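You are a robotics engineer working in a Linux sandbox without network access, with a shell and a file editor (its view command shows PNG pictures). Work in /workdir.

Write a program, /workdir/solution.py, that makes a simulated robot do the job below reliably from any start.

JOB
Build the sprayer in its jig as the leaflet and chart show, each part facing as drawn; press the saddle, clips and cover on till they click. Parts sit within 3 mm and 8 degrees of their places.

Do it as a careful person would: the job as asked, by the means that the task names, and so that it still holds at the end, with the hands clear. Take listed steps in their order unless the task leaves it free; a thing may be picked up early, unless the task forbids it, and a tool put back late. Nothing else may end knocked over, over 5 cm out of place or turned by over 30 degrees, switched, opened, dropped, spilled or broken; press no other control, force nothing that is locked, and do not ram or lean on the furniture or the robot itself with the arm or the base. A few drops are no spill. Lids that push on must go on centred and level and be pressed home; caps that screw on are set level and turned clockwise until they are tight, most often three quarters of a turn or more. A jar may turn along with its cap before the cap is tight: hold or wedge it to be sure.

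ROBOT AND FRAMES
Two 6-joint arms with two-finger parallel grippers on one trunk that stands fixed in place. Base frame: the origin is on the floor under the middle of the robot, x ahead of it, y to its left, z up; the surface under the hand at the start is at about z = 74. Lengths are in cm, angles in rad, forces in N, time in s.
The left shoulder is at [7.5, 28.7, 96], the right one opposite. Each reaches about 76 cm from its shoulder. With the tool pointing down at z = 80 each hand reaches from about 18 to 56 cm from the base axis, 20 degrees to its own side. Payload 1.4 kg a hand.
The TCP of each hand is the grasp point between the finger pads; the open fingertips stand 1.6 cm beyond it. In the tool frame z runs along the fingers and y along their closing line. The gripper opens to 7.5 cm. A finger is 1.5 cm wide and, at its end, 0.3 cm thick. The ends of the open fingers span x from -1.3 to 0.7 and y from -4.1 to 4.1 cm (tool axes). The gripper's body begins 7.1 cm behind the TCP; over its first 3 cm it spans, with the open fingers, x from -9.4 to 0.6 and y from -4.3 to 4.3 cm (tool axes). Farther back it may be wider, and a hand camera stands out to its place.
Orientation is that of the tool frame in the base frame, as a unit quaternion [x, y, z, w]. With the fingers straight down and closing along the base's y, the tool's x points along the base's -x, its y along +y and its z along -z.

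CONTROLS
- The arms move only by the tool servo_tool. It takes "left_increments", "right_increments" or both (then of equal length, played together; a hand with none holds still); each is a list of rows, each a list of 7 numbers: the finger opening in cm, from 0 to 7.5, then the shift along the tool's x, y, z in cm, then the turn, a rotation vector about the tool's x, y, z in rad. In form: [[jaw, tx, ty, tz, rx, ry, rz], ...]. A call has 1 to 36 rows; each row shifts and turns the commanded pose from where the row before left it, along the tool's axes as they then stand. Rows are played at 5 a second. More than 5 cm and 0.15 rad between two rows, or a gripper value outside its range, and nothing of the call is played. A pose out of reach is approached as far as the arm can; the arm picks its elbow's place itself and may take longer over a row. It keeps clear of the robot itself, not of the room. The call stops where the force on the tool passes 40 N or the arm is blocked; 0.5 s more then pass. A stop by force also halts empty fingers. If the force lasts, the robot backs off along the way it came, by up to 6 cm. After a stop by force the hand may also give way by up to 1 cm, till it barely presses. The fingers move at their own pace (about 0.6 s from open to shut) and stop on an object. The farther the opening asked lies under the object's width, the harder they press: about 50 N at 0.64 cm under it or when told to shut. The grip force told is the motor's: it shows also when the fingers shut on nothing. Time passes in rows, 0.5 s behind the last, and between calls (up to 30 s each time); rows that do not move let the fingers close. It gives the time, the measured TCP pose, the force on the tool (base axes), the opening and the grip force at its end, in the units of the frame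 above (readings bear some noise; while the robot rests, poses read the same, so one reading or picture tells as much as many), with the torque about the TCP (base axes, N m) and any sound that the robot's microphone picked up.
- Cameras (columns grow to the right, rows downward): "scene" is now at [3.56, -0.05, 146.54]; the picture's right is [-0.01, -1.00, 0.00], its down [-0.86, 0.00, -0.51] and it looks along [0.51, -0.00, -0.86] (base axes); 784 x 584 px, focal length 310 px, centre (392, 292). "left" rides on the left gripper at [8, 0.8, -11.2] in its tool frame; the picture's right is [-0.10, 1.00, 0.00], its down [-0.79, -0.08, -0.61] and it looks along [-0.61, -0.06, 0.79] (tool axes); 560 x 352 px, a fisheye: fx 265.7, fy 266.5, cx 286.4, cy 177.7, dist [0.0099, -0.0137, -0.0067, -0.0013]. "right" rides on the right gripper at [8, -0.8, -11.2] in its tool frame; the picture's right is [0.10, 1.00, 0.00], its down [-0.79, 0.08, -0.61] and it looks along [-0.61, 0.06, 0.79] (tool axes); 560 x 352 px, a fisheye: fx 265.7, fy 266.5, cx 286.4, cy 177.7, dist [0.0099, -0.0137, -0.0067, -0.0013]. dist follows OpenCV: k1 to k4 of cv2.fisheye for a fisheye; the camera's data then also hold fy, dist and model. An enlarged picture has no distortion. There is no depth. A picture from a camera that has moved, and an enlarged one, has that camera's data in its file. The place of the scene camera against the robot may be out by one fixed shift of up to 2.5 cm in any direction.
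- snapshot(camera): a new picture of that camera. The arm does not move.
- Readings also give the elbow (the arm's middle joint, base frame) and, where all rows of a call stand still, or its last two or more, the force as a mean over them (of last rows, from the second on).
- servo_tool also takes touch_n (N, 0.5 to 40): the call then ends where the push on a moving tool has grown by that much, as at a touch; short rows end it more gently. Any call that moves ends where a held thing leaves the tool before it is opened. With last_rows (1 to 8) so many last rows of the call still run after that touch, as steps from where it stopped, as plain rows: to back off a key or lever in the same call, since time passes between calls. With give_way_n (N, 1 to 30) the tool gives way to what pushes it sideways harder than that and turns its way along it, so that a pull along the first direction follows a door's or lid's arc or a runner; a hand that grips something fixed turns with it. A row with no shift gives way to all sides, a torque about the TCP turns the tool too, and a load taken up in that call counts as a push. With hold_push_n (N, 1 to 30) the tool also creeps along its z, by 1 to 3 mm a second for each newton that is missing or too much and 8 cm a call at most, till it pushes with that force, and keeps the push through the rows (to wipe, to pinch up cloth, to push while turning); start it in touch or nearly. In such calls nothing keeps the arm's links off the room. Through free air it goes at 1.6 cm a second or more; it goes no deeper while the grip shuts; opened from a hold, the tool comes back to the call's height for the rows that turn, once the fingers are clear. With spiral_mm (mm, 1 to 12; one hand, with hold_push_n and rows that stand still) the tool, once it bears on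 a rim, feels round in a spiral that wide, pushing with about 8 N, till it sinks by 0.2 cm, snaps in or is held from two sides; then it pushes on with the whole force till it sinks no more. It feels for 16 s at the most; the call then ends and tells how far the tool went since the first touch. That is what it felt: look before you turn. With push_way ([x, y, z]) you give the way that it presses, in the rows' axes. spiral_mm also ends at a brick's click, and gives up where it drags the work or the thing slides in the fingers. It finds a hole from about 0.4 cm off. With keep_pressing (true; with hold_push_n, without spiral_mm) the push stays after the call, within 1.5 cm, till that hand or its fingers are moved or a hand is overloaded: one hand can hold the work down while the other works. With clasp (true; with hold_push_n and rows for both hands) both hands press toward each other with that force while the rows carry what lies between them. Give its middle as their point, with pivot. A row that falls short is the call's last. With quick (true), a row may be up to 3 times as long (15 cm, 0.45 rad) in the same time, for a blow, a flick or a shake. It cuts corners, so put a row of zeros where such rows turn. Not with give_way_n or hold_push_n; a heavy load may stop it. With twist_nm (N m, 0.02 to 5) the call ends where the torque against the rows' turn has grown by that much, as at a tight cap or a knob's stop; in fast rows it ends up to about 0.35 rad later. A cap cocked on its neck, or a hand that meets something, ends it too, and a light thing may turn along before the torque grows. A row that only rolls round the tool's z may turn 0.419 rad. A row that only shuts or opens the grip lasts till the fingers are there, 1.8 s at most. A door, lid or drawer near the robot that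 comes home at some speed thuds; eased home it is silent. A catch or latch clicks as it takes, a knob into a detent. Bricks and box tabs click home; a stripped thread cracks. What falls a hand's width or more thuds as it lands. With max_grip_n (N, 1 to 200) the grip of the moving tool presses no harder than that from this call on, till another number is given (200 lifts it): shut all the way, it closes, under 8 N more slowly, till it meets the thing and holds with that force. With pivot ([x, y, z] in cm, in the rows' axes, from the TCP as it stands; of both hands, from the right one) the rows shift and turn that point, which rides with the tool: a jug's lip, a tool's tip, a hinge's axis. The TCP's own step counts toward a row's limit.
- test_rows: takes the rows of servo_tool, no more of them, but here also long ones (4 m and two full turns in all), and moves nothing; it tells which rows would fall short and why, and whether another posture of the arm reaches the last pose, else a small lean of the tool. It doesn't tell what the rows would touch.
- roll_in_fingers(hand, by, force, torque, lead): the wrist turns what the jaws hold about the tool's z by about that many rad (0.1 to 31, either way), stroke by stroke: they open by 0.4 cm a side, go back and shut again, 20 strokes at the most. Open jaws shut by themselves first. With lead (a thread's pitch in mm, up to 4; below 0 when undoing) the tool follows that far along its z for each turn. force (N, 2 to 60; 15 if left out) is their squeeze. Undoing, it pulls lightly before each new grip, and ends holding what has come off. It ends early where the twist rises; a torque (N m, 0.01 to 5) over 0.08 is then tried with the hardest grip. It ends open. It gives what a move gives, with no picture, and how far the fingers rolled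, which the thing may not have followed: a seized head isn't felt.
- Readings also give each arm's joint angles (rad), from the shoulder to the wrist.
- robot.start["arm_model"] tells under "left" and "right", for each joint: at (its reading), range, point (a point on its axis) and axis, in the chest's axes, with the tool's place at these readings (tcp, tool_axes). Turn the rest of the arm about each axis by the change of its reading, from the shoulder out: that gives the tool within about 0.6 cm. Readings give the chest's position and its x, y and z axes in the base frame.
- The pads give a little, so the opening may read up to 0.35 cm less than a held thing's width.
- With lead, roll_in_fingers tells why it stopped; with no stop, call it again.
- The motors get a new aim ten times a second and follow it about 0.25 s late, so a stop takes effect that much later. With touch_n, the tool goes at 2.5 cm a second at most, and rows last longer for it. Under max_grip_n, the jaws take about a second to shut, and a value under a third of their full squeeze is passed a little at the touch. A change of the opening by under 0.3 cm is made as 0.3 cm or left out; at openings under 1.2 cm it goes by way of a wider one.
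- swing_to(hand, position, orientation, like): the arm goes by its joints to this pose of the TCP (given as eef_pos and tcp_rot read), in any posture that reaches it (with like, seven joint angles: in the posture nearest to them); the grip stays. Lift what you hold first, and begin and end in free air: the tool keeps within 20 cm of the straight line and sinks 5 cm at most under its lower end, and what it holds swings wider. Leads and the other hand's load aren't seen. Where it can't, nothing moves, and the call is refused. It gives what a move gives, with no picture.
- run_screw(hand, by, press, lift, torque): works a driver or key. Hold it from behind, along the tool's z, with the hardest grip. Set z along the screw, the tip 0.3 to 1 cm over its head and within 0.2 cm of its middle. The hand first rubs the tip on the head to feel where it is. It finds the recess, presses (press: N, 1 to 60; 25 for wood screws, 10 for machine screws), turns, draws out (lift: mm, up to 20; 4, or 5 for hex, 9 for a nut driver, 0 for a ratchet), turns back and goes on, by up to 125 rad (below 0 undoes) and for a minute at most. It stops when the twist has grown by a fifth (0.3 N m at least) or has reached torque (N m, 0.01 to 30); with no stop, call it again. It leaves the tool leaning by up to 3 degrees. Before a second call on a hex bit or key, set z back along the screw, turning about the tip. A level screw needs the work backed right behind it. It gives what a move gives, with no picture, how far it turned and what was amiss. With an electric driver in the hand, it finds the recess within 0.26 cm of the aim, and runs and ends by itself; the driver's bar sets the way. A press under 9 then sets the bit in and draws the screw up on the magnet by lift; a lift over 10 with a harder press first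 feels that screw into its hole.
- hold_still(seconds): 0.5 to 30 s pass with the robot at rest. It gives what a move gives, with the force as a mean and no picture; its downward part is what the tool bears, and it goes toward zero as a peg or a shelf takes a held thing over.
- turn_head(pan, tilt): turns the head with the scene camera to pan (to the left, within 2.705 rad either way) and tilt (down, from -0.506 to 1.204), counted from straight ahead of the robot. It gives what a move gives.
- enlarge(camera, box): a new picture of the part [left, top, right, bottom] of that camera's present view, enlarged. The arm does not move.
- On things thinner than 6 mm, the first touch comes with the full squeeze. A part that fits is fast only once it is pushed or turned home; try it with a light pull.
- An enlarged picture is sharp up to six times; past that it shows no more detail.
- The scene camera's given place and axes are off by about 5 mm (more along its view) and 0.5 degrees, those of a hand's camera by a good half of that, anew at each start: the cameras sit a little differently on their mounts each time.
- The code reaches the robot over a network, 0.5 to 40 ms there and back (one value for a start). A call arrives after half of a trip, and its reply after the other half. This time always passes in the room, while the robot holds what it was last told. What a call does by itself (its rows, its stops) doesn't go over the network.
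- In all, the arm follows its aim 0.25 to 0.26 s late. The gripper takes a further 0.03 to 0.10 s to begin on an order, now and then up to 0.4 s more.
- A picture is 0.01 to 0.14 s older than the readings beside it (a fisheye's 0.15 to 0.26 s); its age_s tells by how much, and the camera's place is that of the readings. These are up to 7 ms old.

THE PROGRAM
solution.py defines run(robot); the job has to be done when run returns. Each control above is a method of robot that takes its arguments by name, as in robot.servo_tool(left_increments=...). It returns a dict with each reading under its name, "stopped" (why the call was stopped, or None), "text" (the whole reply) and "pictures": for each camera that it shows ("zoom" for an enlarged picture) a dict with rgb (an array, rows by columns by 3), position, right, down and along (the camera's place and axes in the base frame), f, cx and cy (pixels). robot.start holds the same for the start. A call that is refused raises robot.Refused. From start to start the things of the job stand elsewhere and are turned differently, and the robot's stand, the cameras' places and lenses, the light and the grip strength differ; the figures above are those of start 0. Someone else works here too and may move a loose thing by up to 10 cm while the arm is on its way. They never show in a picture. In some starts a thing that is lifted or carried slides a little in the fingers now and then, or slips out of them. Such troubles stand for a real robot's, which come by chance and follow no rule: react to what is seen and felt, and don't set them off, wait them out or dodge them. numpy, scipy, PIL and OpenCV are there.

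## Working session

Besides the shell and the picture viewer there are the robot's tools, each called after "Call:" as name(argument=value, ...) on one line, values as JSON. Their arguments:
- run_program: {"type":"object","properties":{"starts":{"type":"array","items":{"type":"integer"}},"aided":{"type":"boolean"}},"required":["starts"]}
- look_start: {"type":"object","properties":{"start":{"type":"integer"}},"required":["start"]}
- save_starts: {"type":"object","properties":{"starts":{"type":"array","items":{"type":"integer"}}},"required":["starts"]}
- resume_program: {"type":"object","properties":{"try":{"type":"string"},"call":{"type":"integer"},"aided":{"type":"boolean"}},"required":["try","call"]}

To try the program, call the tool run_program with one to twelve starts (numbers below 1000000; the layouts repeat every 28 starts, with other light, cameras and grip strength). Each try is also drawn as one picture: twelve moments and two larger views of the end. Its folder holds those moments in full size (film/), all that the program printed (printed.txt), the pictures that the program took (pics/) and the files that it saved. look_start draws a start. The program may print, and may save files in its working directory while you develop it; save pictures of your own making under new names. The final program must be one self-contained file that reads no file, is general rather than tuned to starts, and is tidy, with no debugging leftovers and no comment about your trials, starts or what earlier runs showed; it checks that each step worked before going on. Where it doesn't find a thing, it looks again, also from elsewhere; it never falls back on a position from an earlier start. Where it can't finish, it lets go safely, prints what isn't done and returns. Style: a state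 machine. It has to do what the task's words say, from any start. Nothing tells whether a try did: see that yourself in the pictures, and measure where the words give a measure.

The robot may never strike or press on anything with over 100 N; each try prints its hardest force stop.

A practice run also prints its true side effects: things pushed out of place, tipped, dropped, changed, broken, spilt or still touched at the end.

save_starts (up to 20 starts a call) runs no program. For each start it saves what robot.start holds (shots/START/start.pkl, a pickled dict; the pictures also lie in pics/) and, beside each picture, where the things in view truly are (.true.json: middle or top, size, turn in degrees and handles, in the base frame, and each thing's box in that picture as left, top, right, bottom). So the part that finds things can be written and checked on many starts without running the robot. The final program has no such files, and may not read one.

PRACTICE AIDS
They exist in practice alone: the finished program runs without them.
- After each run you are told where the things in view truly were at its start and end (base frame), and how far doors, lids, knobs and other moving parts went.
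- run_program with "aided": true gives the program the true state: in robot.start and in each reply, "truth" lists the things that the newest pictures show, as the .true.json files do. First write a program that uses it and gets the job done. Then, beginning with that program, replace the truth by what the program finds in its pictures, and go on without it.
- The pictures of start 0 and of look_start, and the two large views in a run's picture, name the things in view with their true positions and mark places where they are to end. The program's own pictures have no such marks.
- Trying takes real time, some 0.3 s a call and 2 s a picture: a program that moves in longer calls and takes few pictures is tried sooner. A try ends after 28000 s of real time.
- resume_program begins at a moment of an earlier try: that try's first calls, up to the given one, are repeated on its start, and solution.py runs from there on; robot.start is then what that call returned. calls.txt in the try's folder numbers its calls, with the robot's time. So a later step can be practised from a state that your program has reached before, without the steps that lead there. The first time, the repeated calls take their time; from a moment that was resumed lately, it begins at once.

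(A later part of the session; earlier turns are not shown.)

```bash
cd /workdir; cat src/i_hand.py; cat dev/t_flat.py; cat dev/x_p1.py
```

```text
# ---------------------------------------------------------------- moving an arm and looking with its camera

# For each joint: its backlash, how far its friction lets it trail its command, and its stiffness in N cm.
PLAY = np.array([0.002, 0, 0, 0, 0.002, 0])
TRAIL = np.array([0.002, 0.0065, 0.005, 0.004, 0.004, 0.003])
STIFFNESS = np.array([8000, 8000, 8000, 1000, 1000, 1000])
LEANS = np.array([moved(pose(), np.r_[0, 0, 0, angle * DEG * unit(axis)], 0.8 * EZ)
                  for angle in range(8) for axis in itertools.product((0, -1, 1), repeat=3) if any(axis)])


class Stopped(Exception):
    """A move did not run to its end."""


class Arm:
    """One arm. Its poses are corrected by the calibration, and near the work by a bias that the camera measures."""

    def __init__(self, robot, name):
        self.robot, self.name, self.side = robot, name, SIDES[name]
        self.offsets, self.mount, self.bias = np.zeros(6), camera_mount(self.side), pose()
        lens = robot.start['pictures'][name]
        self.lens = lens['f'], np.array([lens['cx'], lens['cy']]), np.array(lens['rgb'].shape[1::-1])
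        self.links = None
        self.read(robot.start)
        self.command = self.motors
        self.jaw, self.parked, self.clicks = WIDE_OPEN, False, 0

    def read(self, reply):
        """Takes the joint angles, refined by the finer reading of the tool's place."""
        angles = np.delete(reply[self.name + '_joint angles'], 2)
        place = np.array(reply[self.name + '_eef_pos'])
        J = jacobian(self.side, angles, place)[:3]
        miss = place - forward(self.side, angles)[:3, 3]
        self.motors = angles + J.T @ np.linalg.solve(J @ J.T + 200 * np.eye(3), miss)
        self.links = self.motors if self.links is None else np.clip(self.links, self.motors - PLAY, self.motors + PLAY)
        self.gap, self.force = reply[self.name + '_finger_gap'], np.array(reply[self.name + '_contact_force'])

    @property
    def joints(self):
        return self.links + sag(self.side, self.links) + self.offsets

    @property
    def T(self):
        return self.bias @ forward(self.side, self.joints)

    def send(self, rows, **options):
        for first in range(0, len(rows), 36):
            reply = self.robot.servo_tool(**{self.name + '_increments': rows[first:first + 36]}, **options)
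            self.read(reply)
            self.clicks += len(re.findall('snap|click', str(reply.get('heard'))))
            note_reply(reply)  #dev
            if reply['stopped'] or 'out of reach' in reply['text']:
                self.command = self.motors
                raise Stopped(reply['stopped'])

    def resume(self):
        """After a stop, lets the arm and the fingers come to rest."""
        self.send([[self.jaw] + [0.0] * 6] * 4)
        self.command = self.motors

    def play(self, commands, pace, rest=1):
        """Commands the motors through these angles, easing in and out, at up to pace cm a row."""
        commands = np.vstack([self.command, np.clip(commands, JOINT_LO + 0.03, JOINT_HI - 0.03)])
        tools = forward(self.side, commands)
        cost = [max(norm(step[:3, 3]) / pace, norm(rotvec(step)) / min(0.12, 0.06 * pace), 1e-6)
                for step in inv(tools[:-1]) @ tools[1:]]
        marks, count = np.r_[0, np.cumsum(cost)], math.ceil(sum(cost))
        speeds = np.r_[0.3, 0.7, np.ones(count - 2), 0.7, 0.3] if count > 1 else np.ones(1)
        times = np.r_[0, np.cumsum(speeds)] * marks[-1] / speeds.sum()
        tools = forward(self.side, np.stack([np.interp(times, marks, angles) for angles in commands.T], 1))
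        rows = [[self.jaw, *step[:3, 3].tolist(), *rotvec(step).tolist()] for step in inv(tools[:-1]) @ tools[1:]]
        self.command, self.parked = commands[-1], False
        self.send(rows + [[self.jaw] + [0.0] * 6] * rest)

    def follow(self, waypoints, pace, learn=0.0):
        """Moves the joints through these angles; each first takes up its backlash and its friction.

        In free air, a share of what they miss is learnt as an error in where their command is believed to be.
        """
        lead = self.motors - self.links + np.clip(self.command - self.motors, -TRAIL, TRAIL)
        commands, last = [], self.links
        for links in waypoints - self.offsets - sag(self.side, waypoints - self.offsets):
            lead = np.where(np.abs(links - last) > 2e-4, np.sign(links - last) * (TRAIL + 0.8 * PLAY), lead)
            commands += [last + lead] * (not commands) + [links + lead]
            last = links
        self.play(commands, pace)
        self.command = self.command - learn * np.clip(last - self.links, -0.008, 0.008)

    def attainable(self, goal):
        """The goal, leaned about the fingertips as little as it takes for the arm to reach it."""
        tools = goal @ LEANS
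        return tools[reachable(self.side, inv(self.bias) @ tools).argmax()]

    def relax(self):
        """Takes back whatever push the command still has."""
        self.play([self.motors + np.clip(self.command - self.motors, -TRAIL, TRAIL)], 1.0, 0)

    def line(self, goal, pace=1.2, learn=0.0):
        """Moves the tool in a straight line."""
        start, goal = self.T, self.attainable(goal)
        tools = np.array([blend(start, goal, f) for f in np.linspace(0, 1, 2 + int(norm((goal - start)[:3, 3])))[1:]])
        self.follow(inverse(self.side, inv(self.bias) @ tools)[0], pace, learn)

    def wrist_turn(self, shift, yaw=0.0):
        """The turn of the last three joints that shifts the tool over the table and turns it about the vertical."""
        J = jacobian(self.side, self.joints, self.T[:3, 3])[[0, 1, 5], 3:] * [[1], [1], [8]]
        return np.r_[0, 0, 0, np.linalg.solve(J.T @ J + 2 * np.eye(3), J.T @ [shift[0], shift[1], 8 * yaw])]

    def steer(self, goal, within, learn=0.0):
        """Turns the wrist till the tool is over the goal, unless it is already; tells whether it was."""
        error = twist_between(self.T, goal, self.T[:3, 3])
        there = norm(error[:2]) < within and abs(error[5]) < within / 6
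        if not there:
            self.follow((self.joints + self.wrist_turn(error, error[5]))[None], 1.0, learn)
        return there

    def settle(self, goal, within=0.05, height=0.15):
        """Corrects the tool's place till it is at the goal; the last bit is left to the wrist."""
        goal = self.attainable(goal)
        for _ in range(5):
            error = twist_between(self.T, goal, goal[:3, 3])
            if abs(error[2]) > height or norm(error[:2]) > 0.35 or norm(error[3:5]) > 0.025:
                self.line(goal, learn=0.4)
            elif self.steer(goal, within, 0.6):
                return

    def reach(self, goal, within=0.05, height=0.15):
        self.line(goal)
        self.settle(goal, within, height)

    def travel(self, goal, relief, load=np.zeros((0, 3)), clearance=2.0):
        """Swings to a pose by the joints, lifting the hand and its load over what stands in the way."""
        self.bias = pose()
        goal = self.attainable(goal)
        fingers = [finger_cloud(gap, 0, FINGER_CORNERS) for gap in (self.gap, self.jaw)]
        cloud = np.vstack([BODY_POINTS[self.side], *fingers, load])
        share = np.linspace(0, 1, 61)[:, None]
        direct = forward(self.side, self.joints + share * (inverse(self.side, goal)[0] - self.joints))
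        inward = unit((shoulder(self.side) - direct[:, :3, 3]) * (1, 1, 0)) * np.sin(np.pi * share)
        routes = []
        for pull in (0, 5, 10, 15):
            tools = shifted(direct, pull * inward)
            lift = np.maximum(0, relief.sunk(apply(tools, cloud), 1.2) + clearance)
            routes.append((lift.max() + 0.2 * pull, tools, lift))
        _, tools, lift = min(routes, key=lambda route: route[0])
        height = np.pad(tools[:, 2, 3] + lift, 1, 'edge')
        height = np.max([height[:-2], height[1:-1], height[2:]], 0)
        tools[:, 2, 3] = np.minimum(np.maximum.accumulate(height), np.maximum.accumulate(height[::-1])[::-1])
        self.follow(inverse(self.side, np.concatenate([tools, [goal]]))[0], 3.0 if len(load) else 4.2, 0.3)
        if norm((self.T - goal)[:3, 3]) > 1.0:
            note('TRAVEL MISS', (self.T - goal)[:3, 3])  #dev
            self.resume()

    def park(self, relief):
        """Moves the hand out of the other's way and out of the scene camera's view."""
        if not self.parked:
            self.travel(pose(DOWN, (24, 58 * self.side, 100)), relief, clearance=4.0)
            self.parked = True

    def set_jaw(self, opening, force=None):
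        self.jaw = float(np.clip(opening, 0, WIDE_OPEN))
        self.send([[self.jaw] + [0.0] * 6] * 3, **({'max_grip_n': force} if force else {}))

    def push(self, force, point, pace=0.8):
        """Sets the command as far beyond the present one as it takes to press on a point with this force."""
        torques = jacobian(self.side, self.joints, point)[:3].T @ force
        self.play(self.command + np.linspace(0, 1, 5)[1:, None] * torques / STIFFNESS, pace, 2)

    def press(self, point, force):
        """Presses down on a point with this force; tells whether something clicked.

        The soft joints leave the tool so far behind its command that the robot may call the arm blocked.
        """
        touching, self.clicks = self.command, 0
        try:
            self.push(-force * EZ, point, min(force / 4, 4.5))
            note('push', force, (self.T[:3, 3] - point), self.force, self.clicks)  #dev
        except Stopped:
            self.resume()
        self.play([touching], 1.5)
        return self.clicks > 0

    def correct(self, change, view):
        """Takes it that the hand, and the view that it has just taken, truly lie changed by so much."""
        self.bias, view.T = change @ self.bias, change @ view.T
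        view.others[-1] = self.hand()

    def hand(self):
        return hand_solid(max(self.gap, 0)), self.T

    def camera(self):
        return self.T @ self.mount

    def look(self, point, radius, others):
        """An enlarged view of what lies within a radius of a point, with the things known to be in it."""
        to = apply(inv(self.camera()), point)
        f, centre, size = self.lens
        half = np.array([f * min(0.62, math.atan(radius / norm(to))), 10])
        centre = np.clip(centre + f * angle_between(to, EZ) * unit(to[:2]), half, size - half)
        box = np.rint(np.r_[centre - half, centre + half]).astype(int).tolist()
        view = View.of(self.robot.enlarge(camera=self.name, box=box)['pictures']['zoom'])
        view.T, view.others = self.camera(), others + [self.hand()]
        return view


# ---------------------------------------------------------------- calibration

Glimpse = namedtuple('Glimpse', 'arm links whiten camera')


class Calibration:
    """Finds the joints' offsets, the cameras' mounts and the jig's place from views of the jig and the fingers."""
    POSTURES = [(15, 0, 0, 12), (5, 0, 55, 11), (20, 0, -60, 10), (35, 0, 10, 8), (0, 18, -35, 8), (25, -15, 85, 8),
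                (30, 15, -90, 8), (-10, -15, 15, 8), (25, 0, 35, 9), (25, 0, -30, 9), (40, 0, 60, 9), (40, 0, -60, 9)]
    JIG_SCALE = 0.993
    DOUBT = np.r_[np.tile(np.repeat([0.035, 0.25, 0.006], [6, 3, 3]), 2), 2.0, 2.0, 0.015]

    def __init__(self, arms, bench):
        self.arms, self.bench, self.first_guess = arms, bench, bench.jig
        self.jig_views, self.finger_views = [], []
        self.unknowns = np.zeros(len(self.DOUBT))

    def viewpoints(self, arm):
        """Poses over the jig, turned many ways, from which the hand's camera looks at it."""
        for tilt, roll, yaw, height in self.POSTURES:
            middle = self.bench.jig[:3, 3]
            heading = math.atan2(*(middle - shoulder(arm.side))[1::-1])
            rot = rz(heading) @ ry(-tilt * DEG) @ rx(arm.side * roll * DEG) @ rz(arm.side * yaw * DEG) @ DOWN
            camera = pose(rot, height * EZ) @ camera_mount(arm.side)
            aim = camera[:3, 3] - camera[:3, 2] * camera[2, 3] / camera[2, 2]
            T = pose(rot, middle - 0.7 * aim + height * EZ)
            q, slack = inverse(arm.side, T)
            if slack > 1.5 and np.minimum(q - JOINT_LO, JOINT_HI - q).min() > 0.12:
                yield T

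    def observe(self, arm):
        """Measures the jig and the fingers from where the arm stands; tells whether the jig was found."""
        jig = self.bench.jig
        view = arm.look(jig[:3, 3], 15, [(TABLE, pose()), (JIG, jig)])
        hand, view.others = view.others[2], [view.others[0], view.others[2]]
        small, tcp = view.cut(np.zeros(2), view.size, 0.5), arm.T[:3, 3]
        fit = fit_pose(JIG, jig, [small], spread(2.5, 0.08), reach=1.5, pivot=tcp, search=3.5, most=400)
        for reach, picture in ((0.6, small), (0.2, view)):
            fit = fit_pose(JIG, fit.T, [picture], spread(2.5, 0.08), reach=reach, pivot=tcp)
        if fit.score < 0.45:
            return False
        links, camera = arm.joints - arm.offsets, inv(fit.T) @ view.T
        camera[:3, 3] *= self.JIG_SCALE
        self.jig_views.append(Glimpse(arm, links, self.whitener(fit, 0.05, 0.002), camera))
        view.others = [(TABLE, pose()), (JIG, fit.T)]
        fit = fit_pose(*hand, [view], spread(0.4, 0.02), reach=0.25, pivot=tcp, search=0.6)
        if fit.score > 0.5 and fit.count > 20:
            self.finger_views.append(Glimpse(arm, links, self.whitener(fit, 0.1, 0.03), inv(fit.T) @ view.T))
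        self.solve()
        return True

    @staticmethod
    def whitener(fit, shift, rot):
        return np.linalg.inv(np.linalg.cholesky(np.linalg.inv(fit.info) + np.linalg.inv(spread(shift, rot))))

    def adopt(self, unknowns):
        for arm, own in zip(self.arms.values(), unknowns[:24].reshape(2, 12)):
            arm.offsets, arm.mount = own[:6], camera_mount(arm.side) @ pose(turn(own[9:]), own[6:9])
        self.bench.jig = moved(self.first_guess, np.r_[unknowns[24:26], 0, 0, 0, unknowns[26]], self.first_guess[:3, 3])

    def misfits(self, unknowns):
        self.adopt(unknowns)
        rows = []
        for views in (self.jig_views, self.finger_views):
            for arm, links, whiten, camera in views:
                tool = forward(arm.side, links + arm.offsets)
                seen = (self.bench.jig if views is self.jig_views else tool) @ camera
                rows.append(whiten @ twist_between(tool @ arm.mount, seen, tool[:3, 3]))
        return np.array(rows)

    def solve(self):
        weights = 1.0
        for _ in range(3):
            misfits = self.misfits(self.unknowns)
            slopes = np.stack([((self.misfits(self.unknowns + 0.01 * step) - misfits) * weights).ravel() / 0.01
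                               for step in np.diag(self.DOUBT)], 1)
            change = np.linalg.solve(slopes.T @ slopes + np.eye(len(self.DOUBT)),
                                     -slopes.T @ (misfits * weights).ravel() - self.unknowns / self.DOUBT)
            self.unknowns = self.unknowns + change * self.DOUBT
            weights = 1 / np.sqrt(1 + (self.misfits(self.unknowns) ** 2).sum(1, keepdims=True) / 25)
from t_plan import *
b=state('032_start56',600).bench
for i in (6,9,10):
  p=b.parts[i];p.built=False;k=p.kind
  for lie in k.lies:
    if abs(lie[2,k.flat_axis])<.9: continue
    for at,yaw in(((36,10,74),.3),((40,-25,74),2.),((52,25,74),4)):
        for lift in (float(sys.argv[1]),):
            p.T=shifted(k.lying(rz(yaw)@lie,at),lift*EZ);t=time.time();src,m=plan_pick(p,b,());print('%.2f'%(p.T[2,3]-74-lift),end='');show(p,src,m,time.time()-t)
  p.T=b.seat(p);p.built=True
part,bench=job.part,job.bench
def setup(found,point):
    side,tool=found;arm=job.arms[side];arm.jaw=PRESS_GAP
    job.go(side,shifted(tool,2*EZ));note('press',arm.name,_desc(side,tool));job.look_at_part()
    arm.reach(shifted(tool,0.5*EZ),0.06,0.2);arm.line(shifted(tool,-0.1*EZ),0.5)
    note('touch',(arm.T-tool)[:3,3],arm.force);return arm,tool
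T=part.kind.nearest_twin(part.T,bench.seat(part));point=apply(T,part.kind.press_at[0])
found=plan_press(point,bench.relief(),T[:3,part.kind.flat_axis])
note('flat',part.kind.flat_axis,'point',point)
for F in (4,8,12,16,20):
    arm,tool=setup(found,point);touching=arm.command;arm.clicks=0;q0=arm.motors
    try:
        arm.push(-F*EZ,point,4.5)
    except Stopped as e: note('STOP');arm.resume()
    note('F',F,(arm.T-tool)[:3,3],arm.force,arm.clicks,'cmd-q',arm.command-arm.motors,'dq',arm.motors-q0);note_truth(job)
    arm.play([touching],1.5);arm.line(shifted(tool,2*EZ))
    if arm.clicks: break
raise SystemExit
```

```bash
cd /workdir; for d in runs/*; do if [ -f $d/log.txt ]; then grep -n "left the tool" $d/log.txt | while IFS=: read n rest; do echo "$d: $(head -$n $d/log.txt | grep -E '^ *[0-9]+ .*(carry|grasp|align|insert|put_down|lay_aside)' | tail -1 | cut -c1-100)"; done; fi; done 2>/dev/null | head -50; head -30 runs/032_start56/log.txt | cut -c1-200
```

```text
runs/025_start3: 1085 t=1593 real=1816 grasp vented cover
runs/025_start3: 1085 t=1593 real=1816 grasp vented cover
runs/027_start13: 255 t=409 real=570 grasp pump motor
runs/027_start13: 255 t=409 real=570 grasp pump motor
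runs/029_start0: 132 t=225 real=370 grasp pump motor
runs/029_start0: 132 t=225 real=370 grasp pump motor
runs/029_start32: 720 t=993 real=1483 carry far cell clip
runs/029_start32: 720 t=993 real=1483 carry far cell clip
runs/029_start40: 412 t=597 real=863 grasp brass jet
runs/029_start40: 412 t=597 real=863 grasp brass jet
runs/032_start38: 498 t=724 real=985 grasp battery cell
runs/032_start38: 498 t=724 real=985 grasp battery cell
runs/032_start38: 1064 t=1482 real=1965 grasp vented cover
runs/032_start38: 1064 t=1482 real=1965 grasp vented cover
runs/032_start60: 957 t=1346 real=1732 carry far cell clip
runs/032_start60: 957 t=1346 real=1732 carry far cell clip
runs/032_start68: 705 t=1004 real=1326 carry far cell clip
runs/032_start68: 705 t=1004 real=1326 carry far cell clip
0 t=0 real=0 set_up 
    cal left 7 7
    cal right 7 14
    calibration [0.03 -0.01 0.01 -0.02 0.01 0.01 0.08 0.25 0.13 0.00 0.00 0.00] [-0.02 -0.01 0.02 0.04 0.00 0.02 0.28 -0.07 0.12 0.00 0.00 -0.00 -1.85 -0.91 -0.02] [1.00 1.00 2.00 2.00 0.00 2.00 9.00 
41 t=78 real=118 survey 
    survey: jig [50.23 -4.08] boards [1, -1] missing []
51 t=83 real=239 choose 
51 t=83 real=262 plan lower shell
    L w1.5 c7.5 [57.99 27.89 77.23] t55 az-5 r0 sl18.6 -> [49.07 -3.07 78.87] t52 az-1 r0 sl12.4 seat
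51 t=83 real=264 approach lower shell
    53 sight 0.56 [-0.03 -0.23 0.05] [0.10 -0.40 -0.00]  s-0.0%
    55 sight 0.52 [0.015 -0.044 0.010] [-0.10 -0.00 -0.10]  s-0.0%
    reach [0.064 0.005 0.011] [-0.60 0.90 0.10] open 1.80
62 t=128 real=290 grasp lower shell
    gap 1.39 1.51 F [0.20 -0.20 -0.20]
    65 held 0.73 [-0.007 -0.015 -0.003] [-0.10 -0.10 -0.10] n365 s-0.0%
65 t=131 real=298 carry lower shell
66 t=136 real=302 align lower shell
    67 held 0.69 [-0.002 -0.001 0.005] [0.000 0.000 -0.000] n366 s-0.0%
    67 base 0.76 [0.15 0.04 0.08] [0.00 -0.10 0.10] n197 s0.0%
    align [0.40 -0.24 -0.45] [-0.41 -1.08 0.48]
    73 held 0.72 [0.002 -0.000 -0.002] [0.000 0.000 -0.000] n358 s-0.0%
    73 base 0.74 [0.052 0.020 0.068] [0.00 -0.10 0.10] n188 s0.0%
    align [0.06 -0.01 0.17] [-0.04 -0.11 0.16]
75 t=144 real=319 insert lower shell
      step [0.01 -0.10 2.00] [-0.10 1.00 0.00]
      step [0.02 0.02 1.44] [-0.50 1.30 0.50]
      step [0.027 0.010 0.049] [0.50 -0.50 -0.10]
    81 held 0.70 [-0.005 -0.001 0.006] [-0.000 0.000 0.000] n359 s-0.0%
    81 base 0.66 [-0.019 -0.009 -0.034] [-0.00 0.10 -0.10] n275 s-0.0%
```

```bash
cd /workdir; cat dev/notes.py dev/rec.py; cat dev/sum.py
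```

```text
# ---- development notes (not part of the final program)
import os as _os, io as _io, json as _js, glob as _gl
cv2.setNumThreads(1)
_OPT = _js.load(open('/workdir/dev/opt.json'))
_T0 = _tm.time()
def _fmt(a):
    if isinstance(a, np.ndarray): return '[' + ' '.join(('%.2f' if abs(a).max() > .09 else '%.3f') % x for x in a.ravel()) + ']'
    return '%.2f' % a if isinstance(a, float) else str(a)
def note(*a):
    with open('log.txt', 'a') as f: print('   ', *map(_fmt, a), file=f)
def _named():
    return {id(v): k for k, v in globals().items() if isinstance(v, (Kind, Solid, type))}
class _P(_pk.Pickler):
    def persistent_id(s, o):
        return 'robot' if isinstance(o, Recorder) else s.names.get(id(o))
class _U(_pk.Unpickler):
    def persistent_load(s, k): return s.robot if k == 'robot' else globals()[k]
def checkpoint(job, state):
    import zlib
    r = job.robot
    with open('log.txt', 'a') as f:
        print('%d t=%.0f real=%.0f %s %s' % (r.n, r.t, _tm.time() - _T0, state.__name__, job.part.name if job.part else ''), file=f)
    _os.makedirs('states', exist_ok=True)
    b = _io.BytesIO(); p = _P(b); p.names = _named()
    p.names.update({id(k.solid): n + '.solid' for n, k in globals().items() if isinstance(k, Kind)})
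    p.dump((job, state.__name__, {h: {k: v for k, v in q.items()} for h, q in r.start['pictures'].items() if h != 'scene'} if 0 else None))
    name = 'states/%05d.pkl' % r.n
    if not _os.path.exists(name): open(name, 'wb').write(zlib.compress(b.getvalue(), 1))
    stop = _OPT.get('stop')
    if stop and state.__name__ == 'choose' and any(p.built and p.name == stop for p in job.bench.parts): raise SystemExit
    if _os.path.exists('/workdir/dev/halt'): raise SystemExit
def load_state(path, robot):
    import zlib
    u = _U(_io.BytesIO(zlib.decompress(open(path, 'rb').read()))); u.robot = robot
    u.persistent_load = lambda k: robot if k == 'robot' else eval(k, globals())
    return u.load()
def resumed(robot):
    try:
        if robot.start['t'] == 0:
            job = Job(robot); job.run(job.set_up)
        else:
            run, n = _OPT['resume']; robot.n = n
            job, state, _ = load_state('/workdir/runs/%s/states/%05d.pkl' % (run, n), robot)
            _arm = globals()['Arm']; globals()['Arm'] = lambda *a: None
            fresh = Job(robot); globals()['Arm'] = _arm
            for o, new in [(job, fresh), (job.bench, Bench())] + [(p, Part(p.name, p.kind)) for p in job.bench.parts]:
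                for k, v in vars(new).items(): vars(o).setdefault(k, v)
            exec(_OPT.get('patch', ''), dict(globals(), job=job))
            if _OPT.get('x'): exec(open('/workdir/dev/' + _OPT['x']).read(), dict(globals(), job=job))
            job.run(getattr(job, _OPT.get('state') or state))
    except SystemExit:
        print('halted')
    print('calls', robot.n, 'sim', robot.t, 'real', round(_tm.time() - _T0))
    return True
def _draw(view, things):
    im = np.clip((view.raw * np.float32(view.gain) / 255) ** .8 * 255, 0, 255).astype(np.uint8)
    for s, T, col in things:
        for p in visible_edges(s, T, view, step=3, most=4000).pixels:
            u, v = np.round(p).astype(int)
            if 0 <= u < im.shape[1] and 0 <= v < im.shape[0]: im[v, u] = col
    return im
def _save(name, im):
    _os.makedirs('ov', exist_ok=True); cv2.imwrite('ov/%s.jpg' % name, im[..., ::-1], [1, 92])
def note_fit(job, what, view, part, A, B, score, solid=None, count=None, quiet=0):
    solid = solid or part.solid
    if B is None: note(what, 'NONE'); _save('%05d_%s' % (job.robot.n, what), _draw(view, [])); return
    if part is not None and not part.kind.large: B = part.kind.nearest_twin(B, A)
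    H = job.arm.T; d = twist_between(A, B, H[:3, 3] if solid.radius > 8 else A[:3, 3])
    if what == 'held': d = np.r_[d[:3] @ H[:3, :3], d[3:] @ H[:3, :3]]
    if not quiet: note(job.robot.n, what, score, d[:3], (d[3:] / DEG).round(1), '' if count is None else 'n%d' % count, 's%.1f%%' % (100 * _SIZE[0]))
    with open('fits.pkl', 'ab') as f: _pk.dump((job.robot.n, what, job.part.name, A, B, score, view.T, view.f, view.centre, H, job.arm.gap, job.arm.side, _SIZE[0], job.arm.joints, job.arm.bias), f)
    _save('%05d_%s' % (job.robot.n, what), _draw(view, [(solid, B, (255, 0, 255)), (*view.others[-1], (0, 255, 255))]))
def note_bench(job, view):
    b = job.bench
    note('survey: jig', b.jig[:2, 3], 'boards', list(b.boards), 'missing', [p.name for p in b.parts if p.T is None])
    view.others = []
    _save('%05d_survey' % job.robot.n, cv2.resize(_draw(view, [(s, T, (255, 0, 255)) for s, T in b.things()]), None, fx=.6, fy=.6, interpolation=cv2.INTER_AREA))
def _desc(side, T):
    q, s = inverse(side, T)
    return '%s t%.0f az%.0f r%.0f sl%.1f' % (_fmt(T[:3, 3]), angle_between(T[:3, 2], -EZ) / DEG, math.atan2(T[1, 2], T[0, 2]) / DEG, abs(math.asin(T[2, 1])) / DEG, s)
def note_move(job, source):
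    m = job.move
    if m is None: return note('NO PLAN')
    note('LR'[m.side < 0], 'w%.1f c%.1f' % (m.width, m.cost), _desc(m.side, source @ m.grip), '->', _desc(m.side, m.target @ m.grip), m.stop + ' ROUGH' * m.rough)
def note_stop(job):
    import sys
    note('STOPPED', repr(sys.exc_info()[1])[:200], 'gap', job.arm.gap, job.arm.force)
    if not isinstance(sys.exc_info()[1], Stopped):
        import traceback; note('TRACE', traceback.format_exc()[-700:])
def _truth(job, name):
    xs = [x for k, x in job.robot.truth.items() if k[0] in name]
    return xs
def note_truth(job, final=False):
    p = job.part; sh = _truth(job, 'lower shell')
    if not sh: return
    sh = sh[0]; S = pose(rz((sh['yaw'] + 90) * DEG), sh['centre']) @ pose(at=-SHELL.solid.middle - (.1, .07, -.1))
    want = np.array(SEATS.get(p.name, (0, 0, 0))) + p.solid.middle
    if p is job.bench.shell: return note('TRUTH shell', sh['centre'], sh['yaw'], sh['tilt'])
    xs = [(apply(inv(S), x['centre']) - want, x) for x in _truth(job, p.name)]
    if xs:
        d, x = min(xs, key=lambda a: norm(a[0]))
        note('FINAL' if final else 'TRUTH', p.name, d, 'yaw %.0f tilt %d' % (x['yaw'] - sh['yaw'], x['tilt']))
_KNOWN = ('t:', 'left', 'right', 'chest', 'head', 'stops so far', 'pictures')
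def note_reply(reply):
    extra = [l for l in reply['text'].split('\n') if not l.startswith(_KNOWN)]
    if extra or reply['stopped']: note('REPLY', reply['t'], reply['stopped'], [k for k in reply if not k.startswith(_KNOWN + ('truth', 'stopped', 'text')) and k != 't'], extra)
_SIZE = [0]
def note_size(x): _SIZE[0] = x
def true_of(job, name):
    return ' '.join('%s y%.0f t%d' % (x['centre'], x['yaw'], x['tilt']) for x in job.robot.last.get('truth') or [] if name in x['name'])


# ---- development recorder (not part of the final program)
import pickle as _pk, time as _tm
np.set_printoptions(precision=3, suppress=True, linewidth=170)
class Recorder:
    def __init__(s, robot):
        s._r = robot; s.start = robot.start; s.Refused = robot.Refused; s.n = 0; s.t = robot.start['t']
        s.truth = {}; s.tag = None; s._f = open('calls.pkl', 'wb'); s._put('start', {}, robot.start); s.last = robot.start; s.tag = None
    def _put(s, name, k, r):
        r = dict(r)
        if 'pictures' in r: r['pictures'] = {c: {a: b for a, b in p.items() if a != 'rgb'} for c, p in r['pictures'].items()}
        _pk.dump((name, k, r, getattr(s, 'tag', None)), s._f); s._f.flush()
    def __getattr__(s, name):
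        f = getattr(s._r, name)
        def g(**k):
            try: r = f(**k)
            except s.Refused as e:
                s._put(name, k, {'refused': str(e)}); raise
            new = {}
            for x in r.get('truth') or []: new[x['name'], sum(q[0] == x['name'] for q in new)] = x
            s.truth.update(new)
            s.n += 1; s._put(name, k, r); s.t = r.get('t', s.t); s.last = r if 't' in r else s.last
            return r
        return g
import sys,glob,re,collections
for d in sorted(sum((glob.glob('/workdir/runs/%s*'%a) for a in sys.argv[1:]),[])):
    L=open(d+'/log.txt').read().split('\n');H=[l.split(None,4) for l in L if re.match(r'\d',l)]
    c=collections.Counter((h[3],h[4].split()[-1] if len(h)>4 and h[4].strip() else '') for h in H)
    odd=['%s:%s%s'%(s,p,'x%d'%n if n>1 else '') for (s,p),n in c.items() if s in('let_go','search','lay_aside','mend','pinch','recover') or (s in('insert','press') and n>1+(p=='clip')) or (s=='grasp' and n>2+2*(p in('clip','board')))]
    print(d.split('/')[-1],H[-1][:4],' '.join(odd))
    for l in L:
        m=re.match(r' +FINAL (.*) \[(.*)\] yaw (\S+) tilt (\S+)',l)
        if m:
            v=[float(x) for x in m[2].split()];v=[v[0]-.09,v[1]-.08,v[2]-.02];yaw=(int(m[3])+90)%180-90
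            if sum(x*x for x in v)**.5>.2 or abs(yaw)>3 or int(m[4])>4 and not re.search('motor$|filter|jet|y cell',m[1]): print('   ',l.strip())
        elif re.search('STOPPED|NO PLAN|ROUGH|REPLY.*(thud|leav|left|slip|crack)',l): print('   ',l.strip()[:160])
```

```bash
cd /workdir; ls runs | grep -E "start(16|44)$"; for d in runs/*start16; do echo == $d; grep -vE "^ +([0-9]+ (held|base|placed)|step|align|  step)" $d/log.txt | cut -c1-170 | tail -32; done 2>/dev/null | tail -60; ls shots | tr '\n' ' '
```

```text
025_start16
== runs/025_start16
136 t=252 real=314 search water pump
    survey: jig [60.27 -4.73] boards [1, -1] missing []
146 t=259 real=334 choose water pump
146 t=259 real=334 check water pump
    CHECK water pump 4.64 178.16
    CHECK water pump 4.68 157.51
155 t=286 real=360 search water pump
    survey: jig [60.27 -4.73] boards [1, -1] missing []
165 t=294 real=378 choose water pump
165 t=294 real=378 check water pump
    CHECK water pump 5.04 173.35
    CHECK water pump 4.95 157.84
174 t=321 real=403 search water pump
    survey: jig [60.27 -4.73] boards [1, -1] missing []
184 t=329 real=420 choose water pump
184 t=329 real=421 check water pump
    CHECK water pump 5.17 86.56
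    CHECK water pump 5.30 113.87
193 t=356 real=446 search water pump
    survey: jig [60.27 -4.73] boards [1, -1] missing []
203 t=363 real=465 choose water pump
203 t=363 real=465 check water pump
    CHECK water pump 4.55 107.41
    CHECK water pump 5.08 122.04
213 t=395 real=497 search water pump
    survey: jig [60.27 -4.73] boards [1, -1] missing []
223 t=402 real=515 choose water pump
223 t=402 real=515 check water pump
    CHECK water pump 4.77 159.34
    CHECK water pump 4.82 164.41
232 t=430 real=542 search water pump
232 t=430 real=542 finish water pump
0 1 10 11 12 13 14 15 16 17 18 19 2 3 4 5 6 7 8 9 
```

```bash
cd /workdir; cat dev/lib.py dev/t_plan.py; cat src/g_bench.py
```

```text
import glob as _g
for _f in sorted(_g.glob('/workdir/src/[a-z]_*.py')):
    exec(compile(open(_f).read(),_f,'exec'))
from util import load,save,sheet,runpics
import json,pickle,time
np.set_printoptions(precision=3,suppress=True,linewidth=170)
def draw(view,things,k=1,col=(255,0,0),img=None,gain=1):
    im=cv2.resize(np.clip(view.raw*np.float32(view.gain)*gain,0,255).astype(np.uint8),None,fx=k,fy=k,interpolation=cv2.INTER_CUBIC) if img is None else img
    for s,T in things:
        e=visible_edges(s,T,view,step=2.5/k,most=9000)
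        for p in e.pixels:
            u,v=np.round((p+.5)*k-.5).astype(int)
            if 0<=u<im.shape[1] and 0<=v<im.shape[0]: im[v,u]=col
    return im
def bundle(build,par,free,obs,reaches=(.3,.2,.12,.08,.05,.04),psig=.3,verbose=True,others=None):
    """obs: list of [view,T,info,Tmean]; refines poses and model parameters"""
    p0=dict(par);free=list(free);m=len(free)
    for reach in reaches:
        S=build(par);dE=np.stack([(build({**par,k:par[k]+1e-3}).edges-S.edges)/1e-3 for k in free]) if m else np.zeros((0,)+S.edges.shape)
        sets=[]
        for o in obs:
            v,T=o[0],o[1];e=visible_edges(S,T,v,step=3,most=2500)
            if len(e.pixels)<5: sets.append(None);continue
            piv=apply(T,S.middle);J=edge_jacobian(v,e,piv)
            d=dE[:,e.index,0]*(1-e.along[:,None])+dE[:,e.index,1]*e.along[:,None]
            Jp=np.einsum('knj,nj->nk',d@T[:3,:3].T,J[:,:3])
            px=max(3,reach*v.scale(e.points.mean(0)))
            sets.append((e,np.c_[J,Jp],px,piv,*edge_evidence(v,e,px)))
        n=6*len(obs)+m;x=np.zeros(n)
        for share in (.6,.5,.42,.35,.3,.27,.27):
            H=np.eye(n)*1e-6;g=np.zeros(n);sc=[]
            H[n-m:,n-m:]+=np.eye(m)/psig**2;g[n-m:]-=np.array([par[k]-p0[k] for k in free])/psig**2
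            for i,s in enumerate(sets):
                if s is None: sc.append(0);continue
                e,J,px,piv,pl,st=s;ix=np.r_[6*i:6*i+6,n-m:n];sg=max(.8,share*px)
                su,of,tot=matched(pl,st,J@x[ix],sg);w=e.weights*su/(4*sg*sg)
                H[np.ix_(ix,ix)]+=J.T@(w[:,None]*J);g[ix]+=J.T@(w*of)
                H[6*i:6*i+6,6*i:6*i+6]+=obs[i][2];g[6*i:6*i+6]-=obs[i][2]@twist_between(obs[i][3],obs[i][1],piv)
                sc.append(e.weights@np.minimum(1,1.6*matched(pl,st,J@x[ix],1.3)[2])/e.weights.sum())
            x=np.linalg.solve(H,g)
        for i,s in enumerate(sets):
            if s: obs[i][1]=moved(obs[i][1],x[6*i:6*i+6],s[3])
        for k,dx in zip(free,x[n-m:]): par[k]+=dx
    sd=np.sqrt(np.diag(np.linalg.inv(H)))[n-m:]
    if verbose:
        print('scores',np.round(sc,2));print(', '.join('%s=%.3f%s'%(k,par[k],'' if s<.02 else '(%.2f)'%s) for k,s in zip(free,sd)))
    return par
def autogain(rgb):
    c=cv2.blur(rgb,(5,5))[::4,::4].reshape(-1,3).astype(np.float32)/255
    u,v=chroma(c);m=(v-u>.4)&(v-u<1.0)&(np.abs(u+v)<.3)
    if m.sum()<50: return np.ones(3)
    return np.ones(3)*np.clip(.3/np.median(c[m].mean(1)),.6,1.5)
def V(f):
    return View.of(load(f))
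def calls(run):
    """recorded calls of a run; pictures get their file name"""
    import os
    d=f'/workdir/runs/{run}';L=[];f=open(d+'/calls.pkl','rb')
    while True:
        try:L.append(pickle.load(f))
        except EOFError:break
    fs=sorted((f for f in _g.glob(d+'/pics/*.png') if '/000_' not in f),key=lambda f:int(f.split('/')[-1].split('_')[0]))
    if L[0][2]['t']>0: fs=fs[len(fs)-sum(len(r.get('pictures',{})) for _,_,r,_ in L[1:]):]
    fs=iter(fs)
    for n,(name,k,r,tag) in enumerate(L):
        for c,p in r.get('pictures',{}).items(): p['file']=next(fs,None) if n else f'{d}/pics/000_{c}.png'
    return L
def pic(p):
    from PIL import Image
    return dict(p,rgb=np.array(Image.open(p['file']).convert('RGB')))
def Q(r,h): return np.array(r[h+'_joint angles'])[[0,1,3,4,5,6]]
def mosaic_view(run,k=0):
    L=calls(runname(run));truth={}
    for n,a,r,t in [c for c in L[1:] if c[0]=='enlarge' and c[1]['camera']=='scene'][8*k:8*k+8]:
        for x in r.get('truth') or []: truth[x['name'],tuple(x['centre'])]=x
    return scene_of(run,k),list(truth.values())
import glob
def runname(a): return glob.glob('/workdir/runs/%s*'%a)[0].split('/')[-1]
def fits(run):
    f=open('/workdir/runs/%s/fits.pkl'%runname(run),'rb');L=[]
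    while True:
        try:L.append(pickle.load(f))
        except EOFError:return L
class Recorder: pass
_tm=time;_pk=pickle
exec(open('/workdir/dev/notes.py').read())
def note(*a): print('   ',*map(_fmt,a))
def state(run,n):
    fs=sorted(_g.glob('/workdir/runs/%s/states/*.pkl'%runname(run)))
    return load_state([f for f in fs if int(f[-9:-4])<=n][-1],None)[0]
def offs(run): return int(open('/workdir/runs/%s/log.txt'%runname(run)).read().split()[0])
_C={}
def view_of(run,n,what=None):
    """the view of a logged fit, and its record"""
    run=runname(run)
    if run not in _C:_C[run]=calls(run),fits(run)
    L,F=_C[run];f=[f for f in F if f[0]==n and what in(None,f[1])][0]
    v=View.of(pic(L[n-offs(run)][2]['pictures']['zoom']));v.T=f[6];v.others=[(TABLE,pose()),(hand_solid(max(f[10],0)),f[9])]
    return v,f
def scene_of(run,k=0):
    L=calls(runname(run));tiles=[r['pictures']['zoom'] for n,a,r,t in L[1:] if n=='enlarge' and a['camera']=='scene'][8*k:8*k+8];tiles=[pic(t) for t in tiles]
    v=View.of(dict(tiles[0],rgb=np.vstack([np.hstack([t['rgb'] for t in tiles[:4]]),np.hstack([t['rgb'] for t in tiles[4:8]])])))
    v.T=View.of(pic([r['pictures']['scene'] for n,a,r,t in L[1:] if n=='snapshot'][k])).T
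    return v
class Replay:
    """a robot that gives the recorded replies in their order"""
    class Refused(Exception): pass
    def __init__(s,run):
        s.L=calls(runname(run));s.n=0;s.start=s._r(0);s.t=0;s.truth={}
    def _r(s,n):
        r=dict(s.L[n][2]);r['pictures']={c:pic(p) for c,p in r.get('pictures',{}).items()};return r
    def __getattr__(s,name):
        def g(**k):
            s.n+=1;assert s.L[s.n][0]==name,(s.n,name,s.L[s.n][0]);return s._r(s.n)
        return g
import sys;sys.path.insert(0,'/workdir/dev')
from lib import *
def loadb(n):
    b=Bench();b.jig,b.boards,b.top,b.walls,Ts=pickle.load(open('/tmp/bench_%s.pkl'%n,'rb'))
    for p,T in zip(b.parts,Ts):p.T=T
    return b
def truthb(n):
    J,tr=pickle.load(open('/tmp/truth20.pkl','rb'))[n];b=loadb('28');b.jig=pose(at=(*J[:2,3],75));used=[]
    sh=int(round((J[0,3]-51.6)/.4));b.top=np.roll(b.top,sh,0);w=np.roll(b.walls,4*sh+30,0);w[:400]=b.walls[:400];w[-100:]=104;b.walls=w
    for p in b.parts:
        x=[x for x in tr if x['name'] in p.name and x not in used]
        if not x: p.T=None;continue
        x=x[0];used.append(x);R=rz((x['yaw']+90)*DEG)
        if x['tilt']>60 and p.kind.round_axis is None: R=R@(rx(np.pi/2) if p.kind is SADDLE else ry(np.pi/2))
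        p.T=p.kind.lying(R,[*(np.array(x['centre'])-R@p.solid.middle)[:2],max(74,x['foot_top_z'][0])])
    for sd,p,off in((1,b.parts[6],(-2.6,2.5,1.6)),(-1,b.parts[10],(0,4.6,1.3))): b.boards[sd]=p.T@pose(at=-np.array(off))
    g=b.ground()
    for p in b.parts[1:-1]:
        if p.T is not None: p.T=shifted(p.T,EZ*g.sunk(apply(p.T,p.solid.corners)))
    return b
def desc(side,T):
    q,s=inverse(side,T);return 't%2.0f az%4.0f r%2.0f sl%4.1f'%(angle_between(T[:3,2],-EZ)/DEG,math.atan2(T[1,2],T[0,2])/DEG,abs(math.asin(T[2,1]))/DEG,s)
def show(p,src,m,t):
    if m is None: print('  %-14s NONE at %s %.1fs'%(p.name,p.T[:3,3].round(1),t));return
    print('  %-14s %s %s w%.1f c%4.1f | %s | %s | %s %.1fs'%(p.name,src[:2,3].round(),'LR'[m.side<0],m.width,m.cost,desc(m.side,src@m.grip),desc(m.side,m.target@m.grip),m.stop if m.stop=='seat' else m.stop+'R'*m.rough+str(m.target[:2,3].round()),t))
def rest(p,T): return p.kind.lying(p.kind.levelled(T)[0][:3,:3],[*T[:2,3],apply(T,p.solid.corners)[:,2].min()])
def sim(b,limit=7.5):
    moves=0;t0=time.time();early=[]
    for i,p in enumerate(b.parts[1:-1],1):
        if p.T is not None and must_move_early(p,b,b.parts[:i]):
            t=time.time();src,m=plan_pick(p,b,b.parts[:i]);moves+=1;early.append(p.name.split()[-1])
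            if m is None or m.rough or m.cost>limit+8: print(' clear',end='');show(p,src,m,time.time()-t)
            if m:p.T=rest(p,m.target)
    for p in b.parts:
        for k in range(4 if p.T is not None else 0):
            t=time.time();src,m=plan_pick(p,b,());moves+=1
            if m is None or m.rough or m.cost>limit+6*(m.stop!='seat') or k>1 or limit==0: show(p,src,m,time.time()-t)
            if m is None or m.stop=='seat':break
            p.T=rest(p,m.target) if m.stop=='table' else m.target
        p.T=b.seat(p);p.built=True
    print('  moves',moves,early,'%.0fs'%(time.time()-t0),flush=True)
if __name__=='__main__':
  for n in sys.argv[2:]:
    b=truthb(int(n)) if int(n)<20 else loadb(n);print('bench',n,b.jig[:2,3].round(),flush=True);sim(b,float(sys.argv[1]))


# ---------------------------------------------------------------- what is believed of the bench

ROBOT_FRONT, ROBOT_PLATE_Z = 19.5, 91.0


class Part:
    """One part of the sprayer: where it is, if that is known, and whether it is built in."""

    def __init__(self, name, kind):
        self.name, self.kind, self.solid = name, kind, kind.solid
        self.T, self.last_seen, self.measured = None, None, False
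        self.built, self.clicked, self.stays = False, False, False
        self.failures, self.presses = [], []

    def middle(self):
        return apply(self.T, self.solid.middle)

    def lose(self):
        self.T, self.last_seen, self.measured = None, self.last_seen if self.T is None else self.middle(), False


class Bench:
    """The jig, the kitting boards, the parts, and what stands behind them."""

    def __init__(self):
        self.parts = [Part(name, kind) for name, kind in LEAFLET]
        self.shell = self.parts[0]
        self.jig, self.boards = None, {}
        self.scene_camera, self.ghosts = None, []
        self.top, self.walls = None, Relief().height
        self.walls[:round((ROBOT_FRONT - Relief.LOW[0]) / Relief.CELL)] = ROBOT_PLATE_Z

    def seat(self, part):
        """The pose that a part has when it is built in."""
        shell = self.shell.T if self.shell.built else self.jig @ pose(at=SHELL_IN_JIG)
        return shell @ pose(at=SEATS.get(part.name, (0, 0, 0)))

    def things(self, but=()):
        return ([(JIG, self.jig)] * (self.jig is not None) + [(KITTING_BOARDS[side], T) for side, T in self.boards.items()]
                + [(p.solid, p.T) for p in self.parts if p.T is not None and p not in but])

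    def backdrop(self, but=()):
        return [(TABLE, pose())] + self.things(but)

    def relief(self, but=(), built=()):
        """The height of everything, with some parts left out and some as if they were built in."""
        relief = Relief(self.things(but) + [(p.solid, self.seat(p)) for p in built])
        np.maximum(relief.height, self.walls, out=relief.height)
        return relief

    def work(self):
        """The jig with all that is built in it, as one solid in the jig's frame."""
        return Solid(JIG.pieces + [piece.placed(inv(self.jig) @ part.T)
                                   for part in self.parts if part.built for piece in part.solid.pieces])

    def follow_shell(self, view):
        """Shifts the shell, and all that is in it, to where a hand's camera sees it in the jig."""
        hand, pivot, fits = view.others[-1], self.shell.T[:3, 3], []
        for solid, T, info, search in ((SHELL.solid, self.shell.T, spread(0.4, 0.012), 0.8),
                                       (JIG, self.jig, spread((0.2, 0.2, 0.02), (0.001, 0.001, 0.01)), 0.3)):
            view.others = [thing for thing in self.backdrop() if thing[0] is not solid] + [hand]
            fits.append(fit_pose(solid, T, [view], info, 0.25, pivot, search))
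            change = T @ inv(fits[-1].T)
            view.T = change @ view.T
        note('SHELL', fits[0].score, fits[1].score, twist_between(self.shell.T, change @ self.shell.T, pivot) / (1, 1, 1, DEG, DEG, DEG))  #dev
        for part in self.parts:
            if part.built and min(fit.score for fit in fits) > 0.45:
                part.T = change @ part.T

    def ground(self):
        """What a small part can come to lie on."""
        plates = [(Solid(KITTING_BOARDS[side].pieces[:1]), T) for side, T in self.boards.items()]
        return Relief([(JIG, self.jig)] + plates + [(p.solid, p.T) for p in self.parts
                                                    if p.T is not None and (p.kind.large or p.built)])

    def on_table(self, points):
        """How far inside the table's free top each point lies."""
        index = np.rint((points[..., :2] - Relief.LOW) / Plan.CELL).astype(int)
        index = np.clip(index, 0, np.array(self.top.shape) - 1)
        return self.top[index[..., 0], index[..., 1]]

    def find_jig(self, view):
        """Finds the jig in the scene camera's view and takes it as the measure of level and height."""
        plan = Plan(view)
        fits = plan.find(JIG, TABLE_Z + PLATE, np.arange(-30, 31, 5) * DEG, np.zeros(plan.table.shape, bool),
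                         [(TABLE, pose())], spread((2, 2, 1.5), (0.01, 0.01, 0.06)))
        if not fits or fits[0].score < 0.4:
            return False
        seen = fits[0].T
        jig = moved(seen, np.r_[0, 0, 0, rotvec(aligning(seen[:3, 2], EZ))], view.T[:3, 3])
        self.jig = shifted(jig, EZ * (TABLE_Z + PLATE - jig[2, 3]))
        self.scene_camera = inv(seen) @ view.T
        return True

    def find_large(self, view):
        """Finds the loose large things and the free part of the table's top."""
        plan = Plan(view)
        self.boards = {}
        loose = [p for p in self.parts if p.kind.large and not p.built]
        for part in loose:
            part.T = None
        taken = plan.cover(np.zeros(plan.table.shape, np.uint8), JIG, self.jig)

        def best_fits(solid):
            fits = plan.find(solid, TABLE_Z - solid.lo[2], np.arange(0, 360, 6) * DEG, taken,
                             self.backdrop(), spread((1.5, 1.5, 0.3), (0.03, 0.03, 0.06)))
            return [fit._replace(T=settled(solid, fit.T, view.T[:3, 3], Relief())) for fit in fits[:1] if fit.score > 0.55]

        for part in loose[::-1]:
            for fit in best_fits(part.solid):
                part.T = fit.T
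                plan.cover(taken, part.solid, fit.T)
        for _ in KITTING_BOARDS:
            options = [(fit, side) for side, solid in KITTING_BOARDS.items() if side not in self.boards for fit in best_fits(solid)]
            if options:
                fit, side = max(options, key=lambda option: option[0].score)
                level = pose(aligning(fit.T[:3, 2], EZ) @ fit.T[:3, :3], (*fit.T[:2, 3], TABLE_Z + 0.8))
                self.boards[side] = fit_pose(KITTING_BOARDS[side], level, [view.around(level[:3, 3], 16)],
                                             spread((1, 1, 0.01), (1e-3, 1e-3, 0.03))).T
                plan.cover(taken, KITTING_BOARDS[side], fit.T)
        if self.top is None:
            self.outline(plan.table | (taken > 0), plan)

    def outline(self, free, plan):
        """Takes the free top from a map of it; what borders on it at the back is kept clear of."""
        free = cv2.morphologyEx(free.astype(np.uint8), cv2.MORPH_CLOSE, np.ones((5, 5)))
        free = cv2.morphologyEx(free, cv2.MORPH_OPEN, np.ones((7, 7)))
        edge = max(cv2.findContours(free, cv2.RETR_EXTERNAL, cv2.CHAIN_APPROX_SIMPLE)[0], key=cv2.contourArea)
        free = cv2.drawContours(np.zeros_like(free), [edge], -1, 1, cv2.FILLED)
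        free = cv2.morphologyEx(free, cv2.MORPH_CLOSE, np.ones((17, 17)))
        inside, outside = (cv2.distanceTransform(mask, cv2.DIST_L2, 3) * plan.CELL for mask in (free, 1 - free))
        behind = outside * (plan.x[:, None] > 55)
        self.top = inside - outside - 10 * behind
        walls = (TABLE_Z + np.minimum(4 * behind, 30)).astype(np.float32)
        self.walls = np.maximum(self.walls, cv2.resize(walls, self.walls.shape[::-1]))

    def find_small(self, view, parts):
        """Looks for these lost small parts in a view, on the table and then along its edge."""
        view.others = self.backdrop()
        slots = {kind: self.boards[side] @ pose(at=place) for kind, (side, place) in SLOTS.items() if side in self.boards}
        for where in (lambda points: self.on_table(points) > 0, lambda points: abs(self.on_table(points) + 1) < 1.5):
            parts = [part for part in parts if part.T is None]
            known = [(p.solid, p.T) for p in self.parts if p.T is not None and not p.kind.large]
            found = find_parts([part.kind for part in parts], view, self.ground(), where, known, self.ghosts, slots)
            for part, seen in zip(parts, found):
                part.T = seen and seen.T

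    def survey(self, view):
        """Finds the loose things in the scene camera's view; parts that are still where they were are kept."""
        view.T = self.jig @ self.scene_camera
        self.find_large(view)
        small = [p for p in self.parts if not p.kind.large and not p.built and not p.measured]
        for part in small:
            if part.T is not None:
                close = view.around(part.T[:3, 3], 2 * part.kind.reach + 1)
                close.others = self.backdrop([part])
                if fit_pose(part.solid, part.T, [close], spread(0.4, 0.03), 0.3, search=0.8, most=300).score < 0.5:
                    part.lose()
        self.find_small(view, [part for part in small if part.T is None])

    def in_shell(self, part):
        """Whether a part lies in or on the shell in the jig."""
        if part is self.shell or not self.shell.built:
            return False
        return Relief([(SHELL.solid, self.shell.T)]).under(part.T[:3, 3], 0.2) > TABLE_Z and part.T[2, 3] > TABLE_Z + 2.5
```

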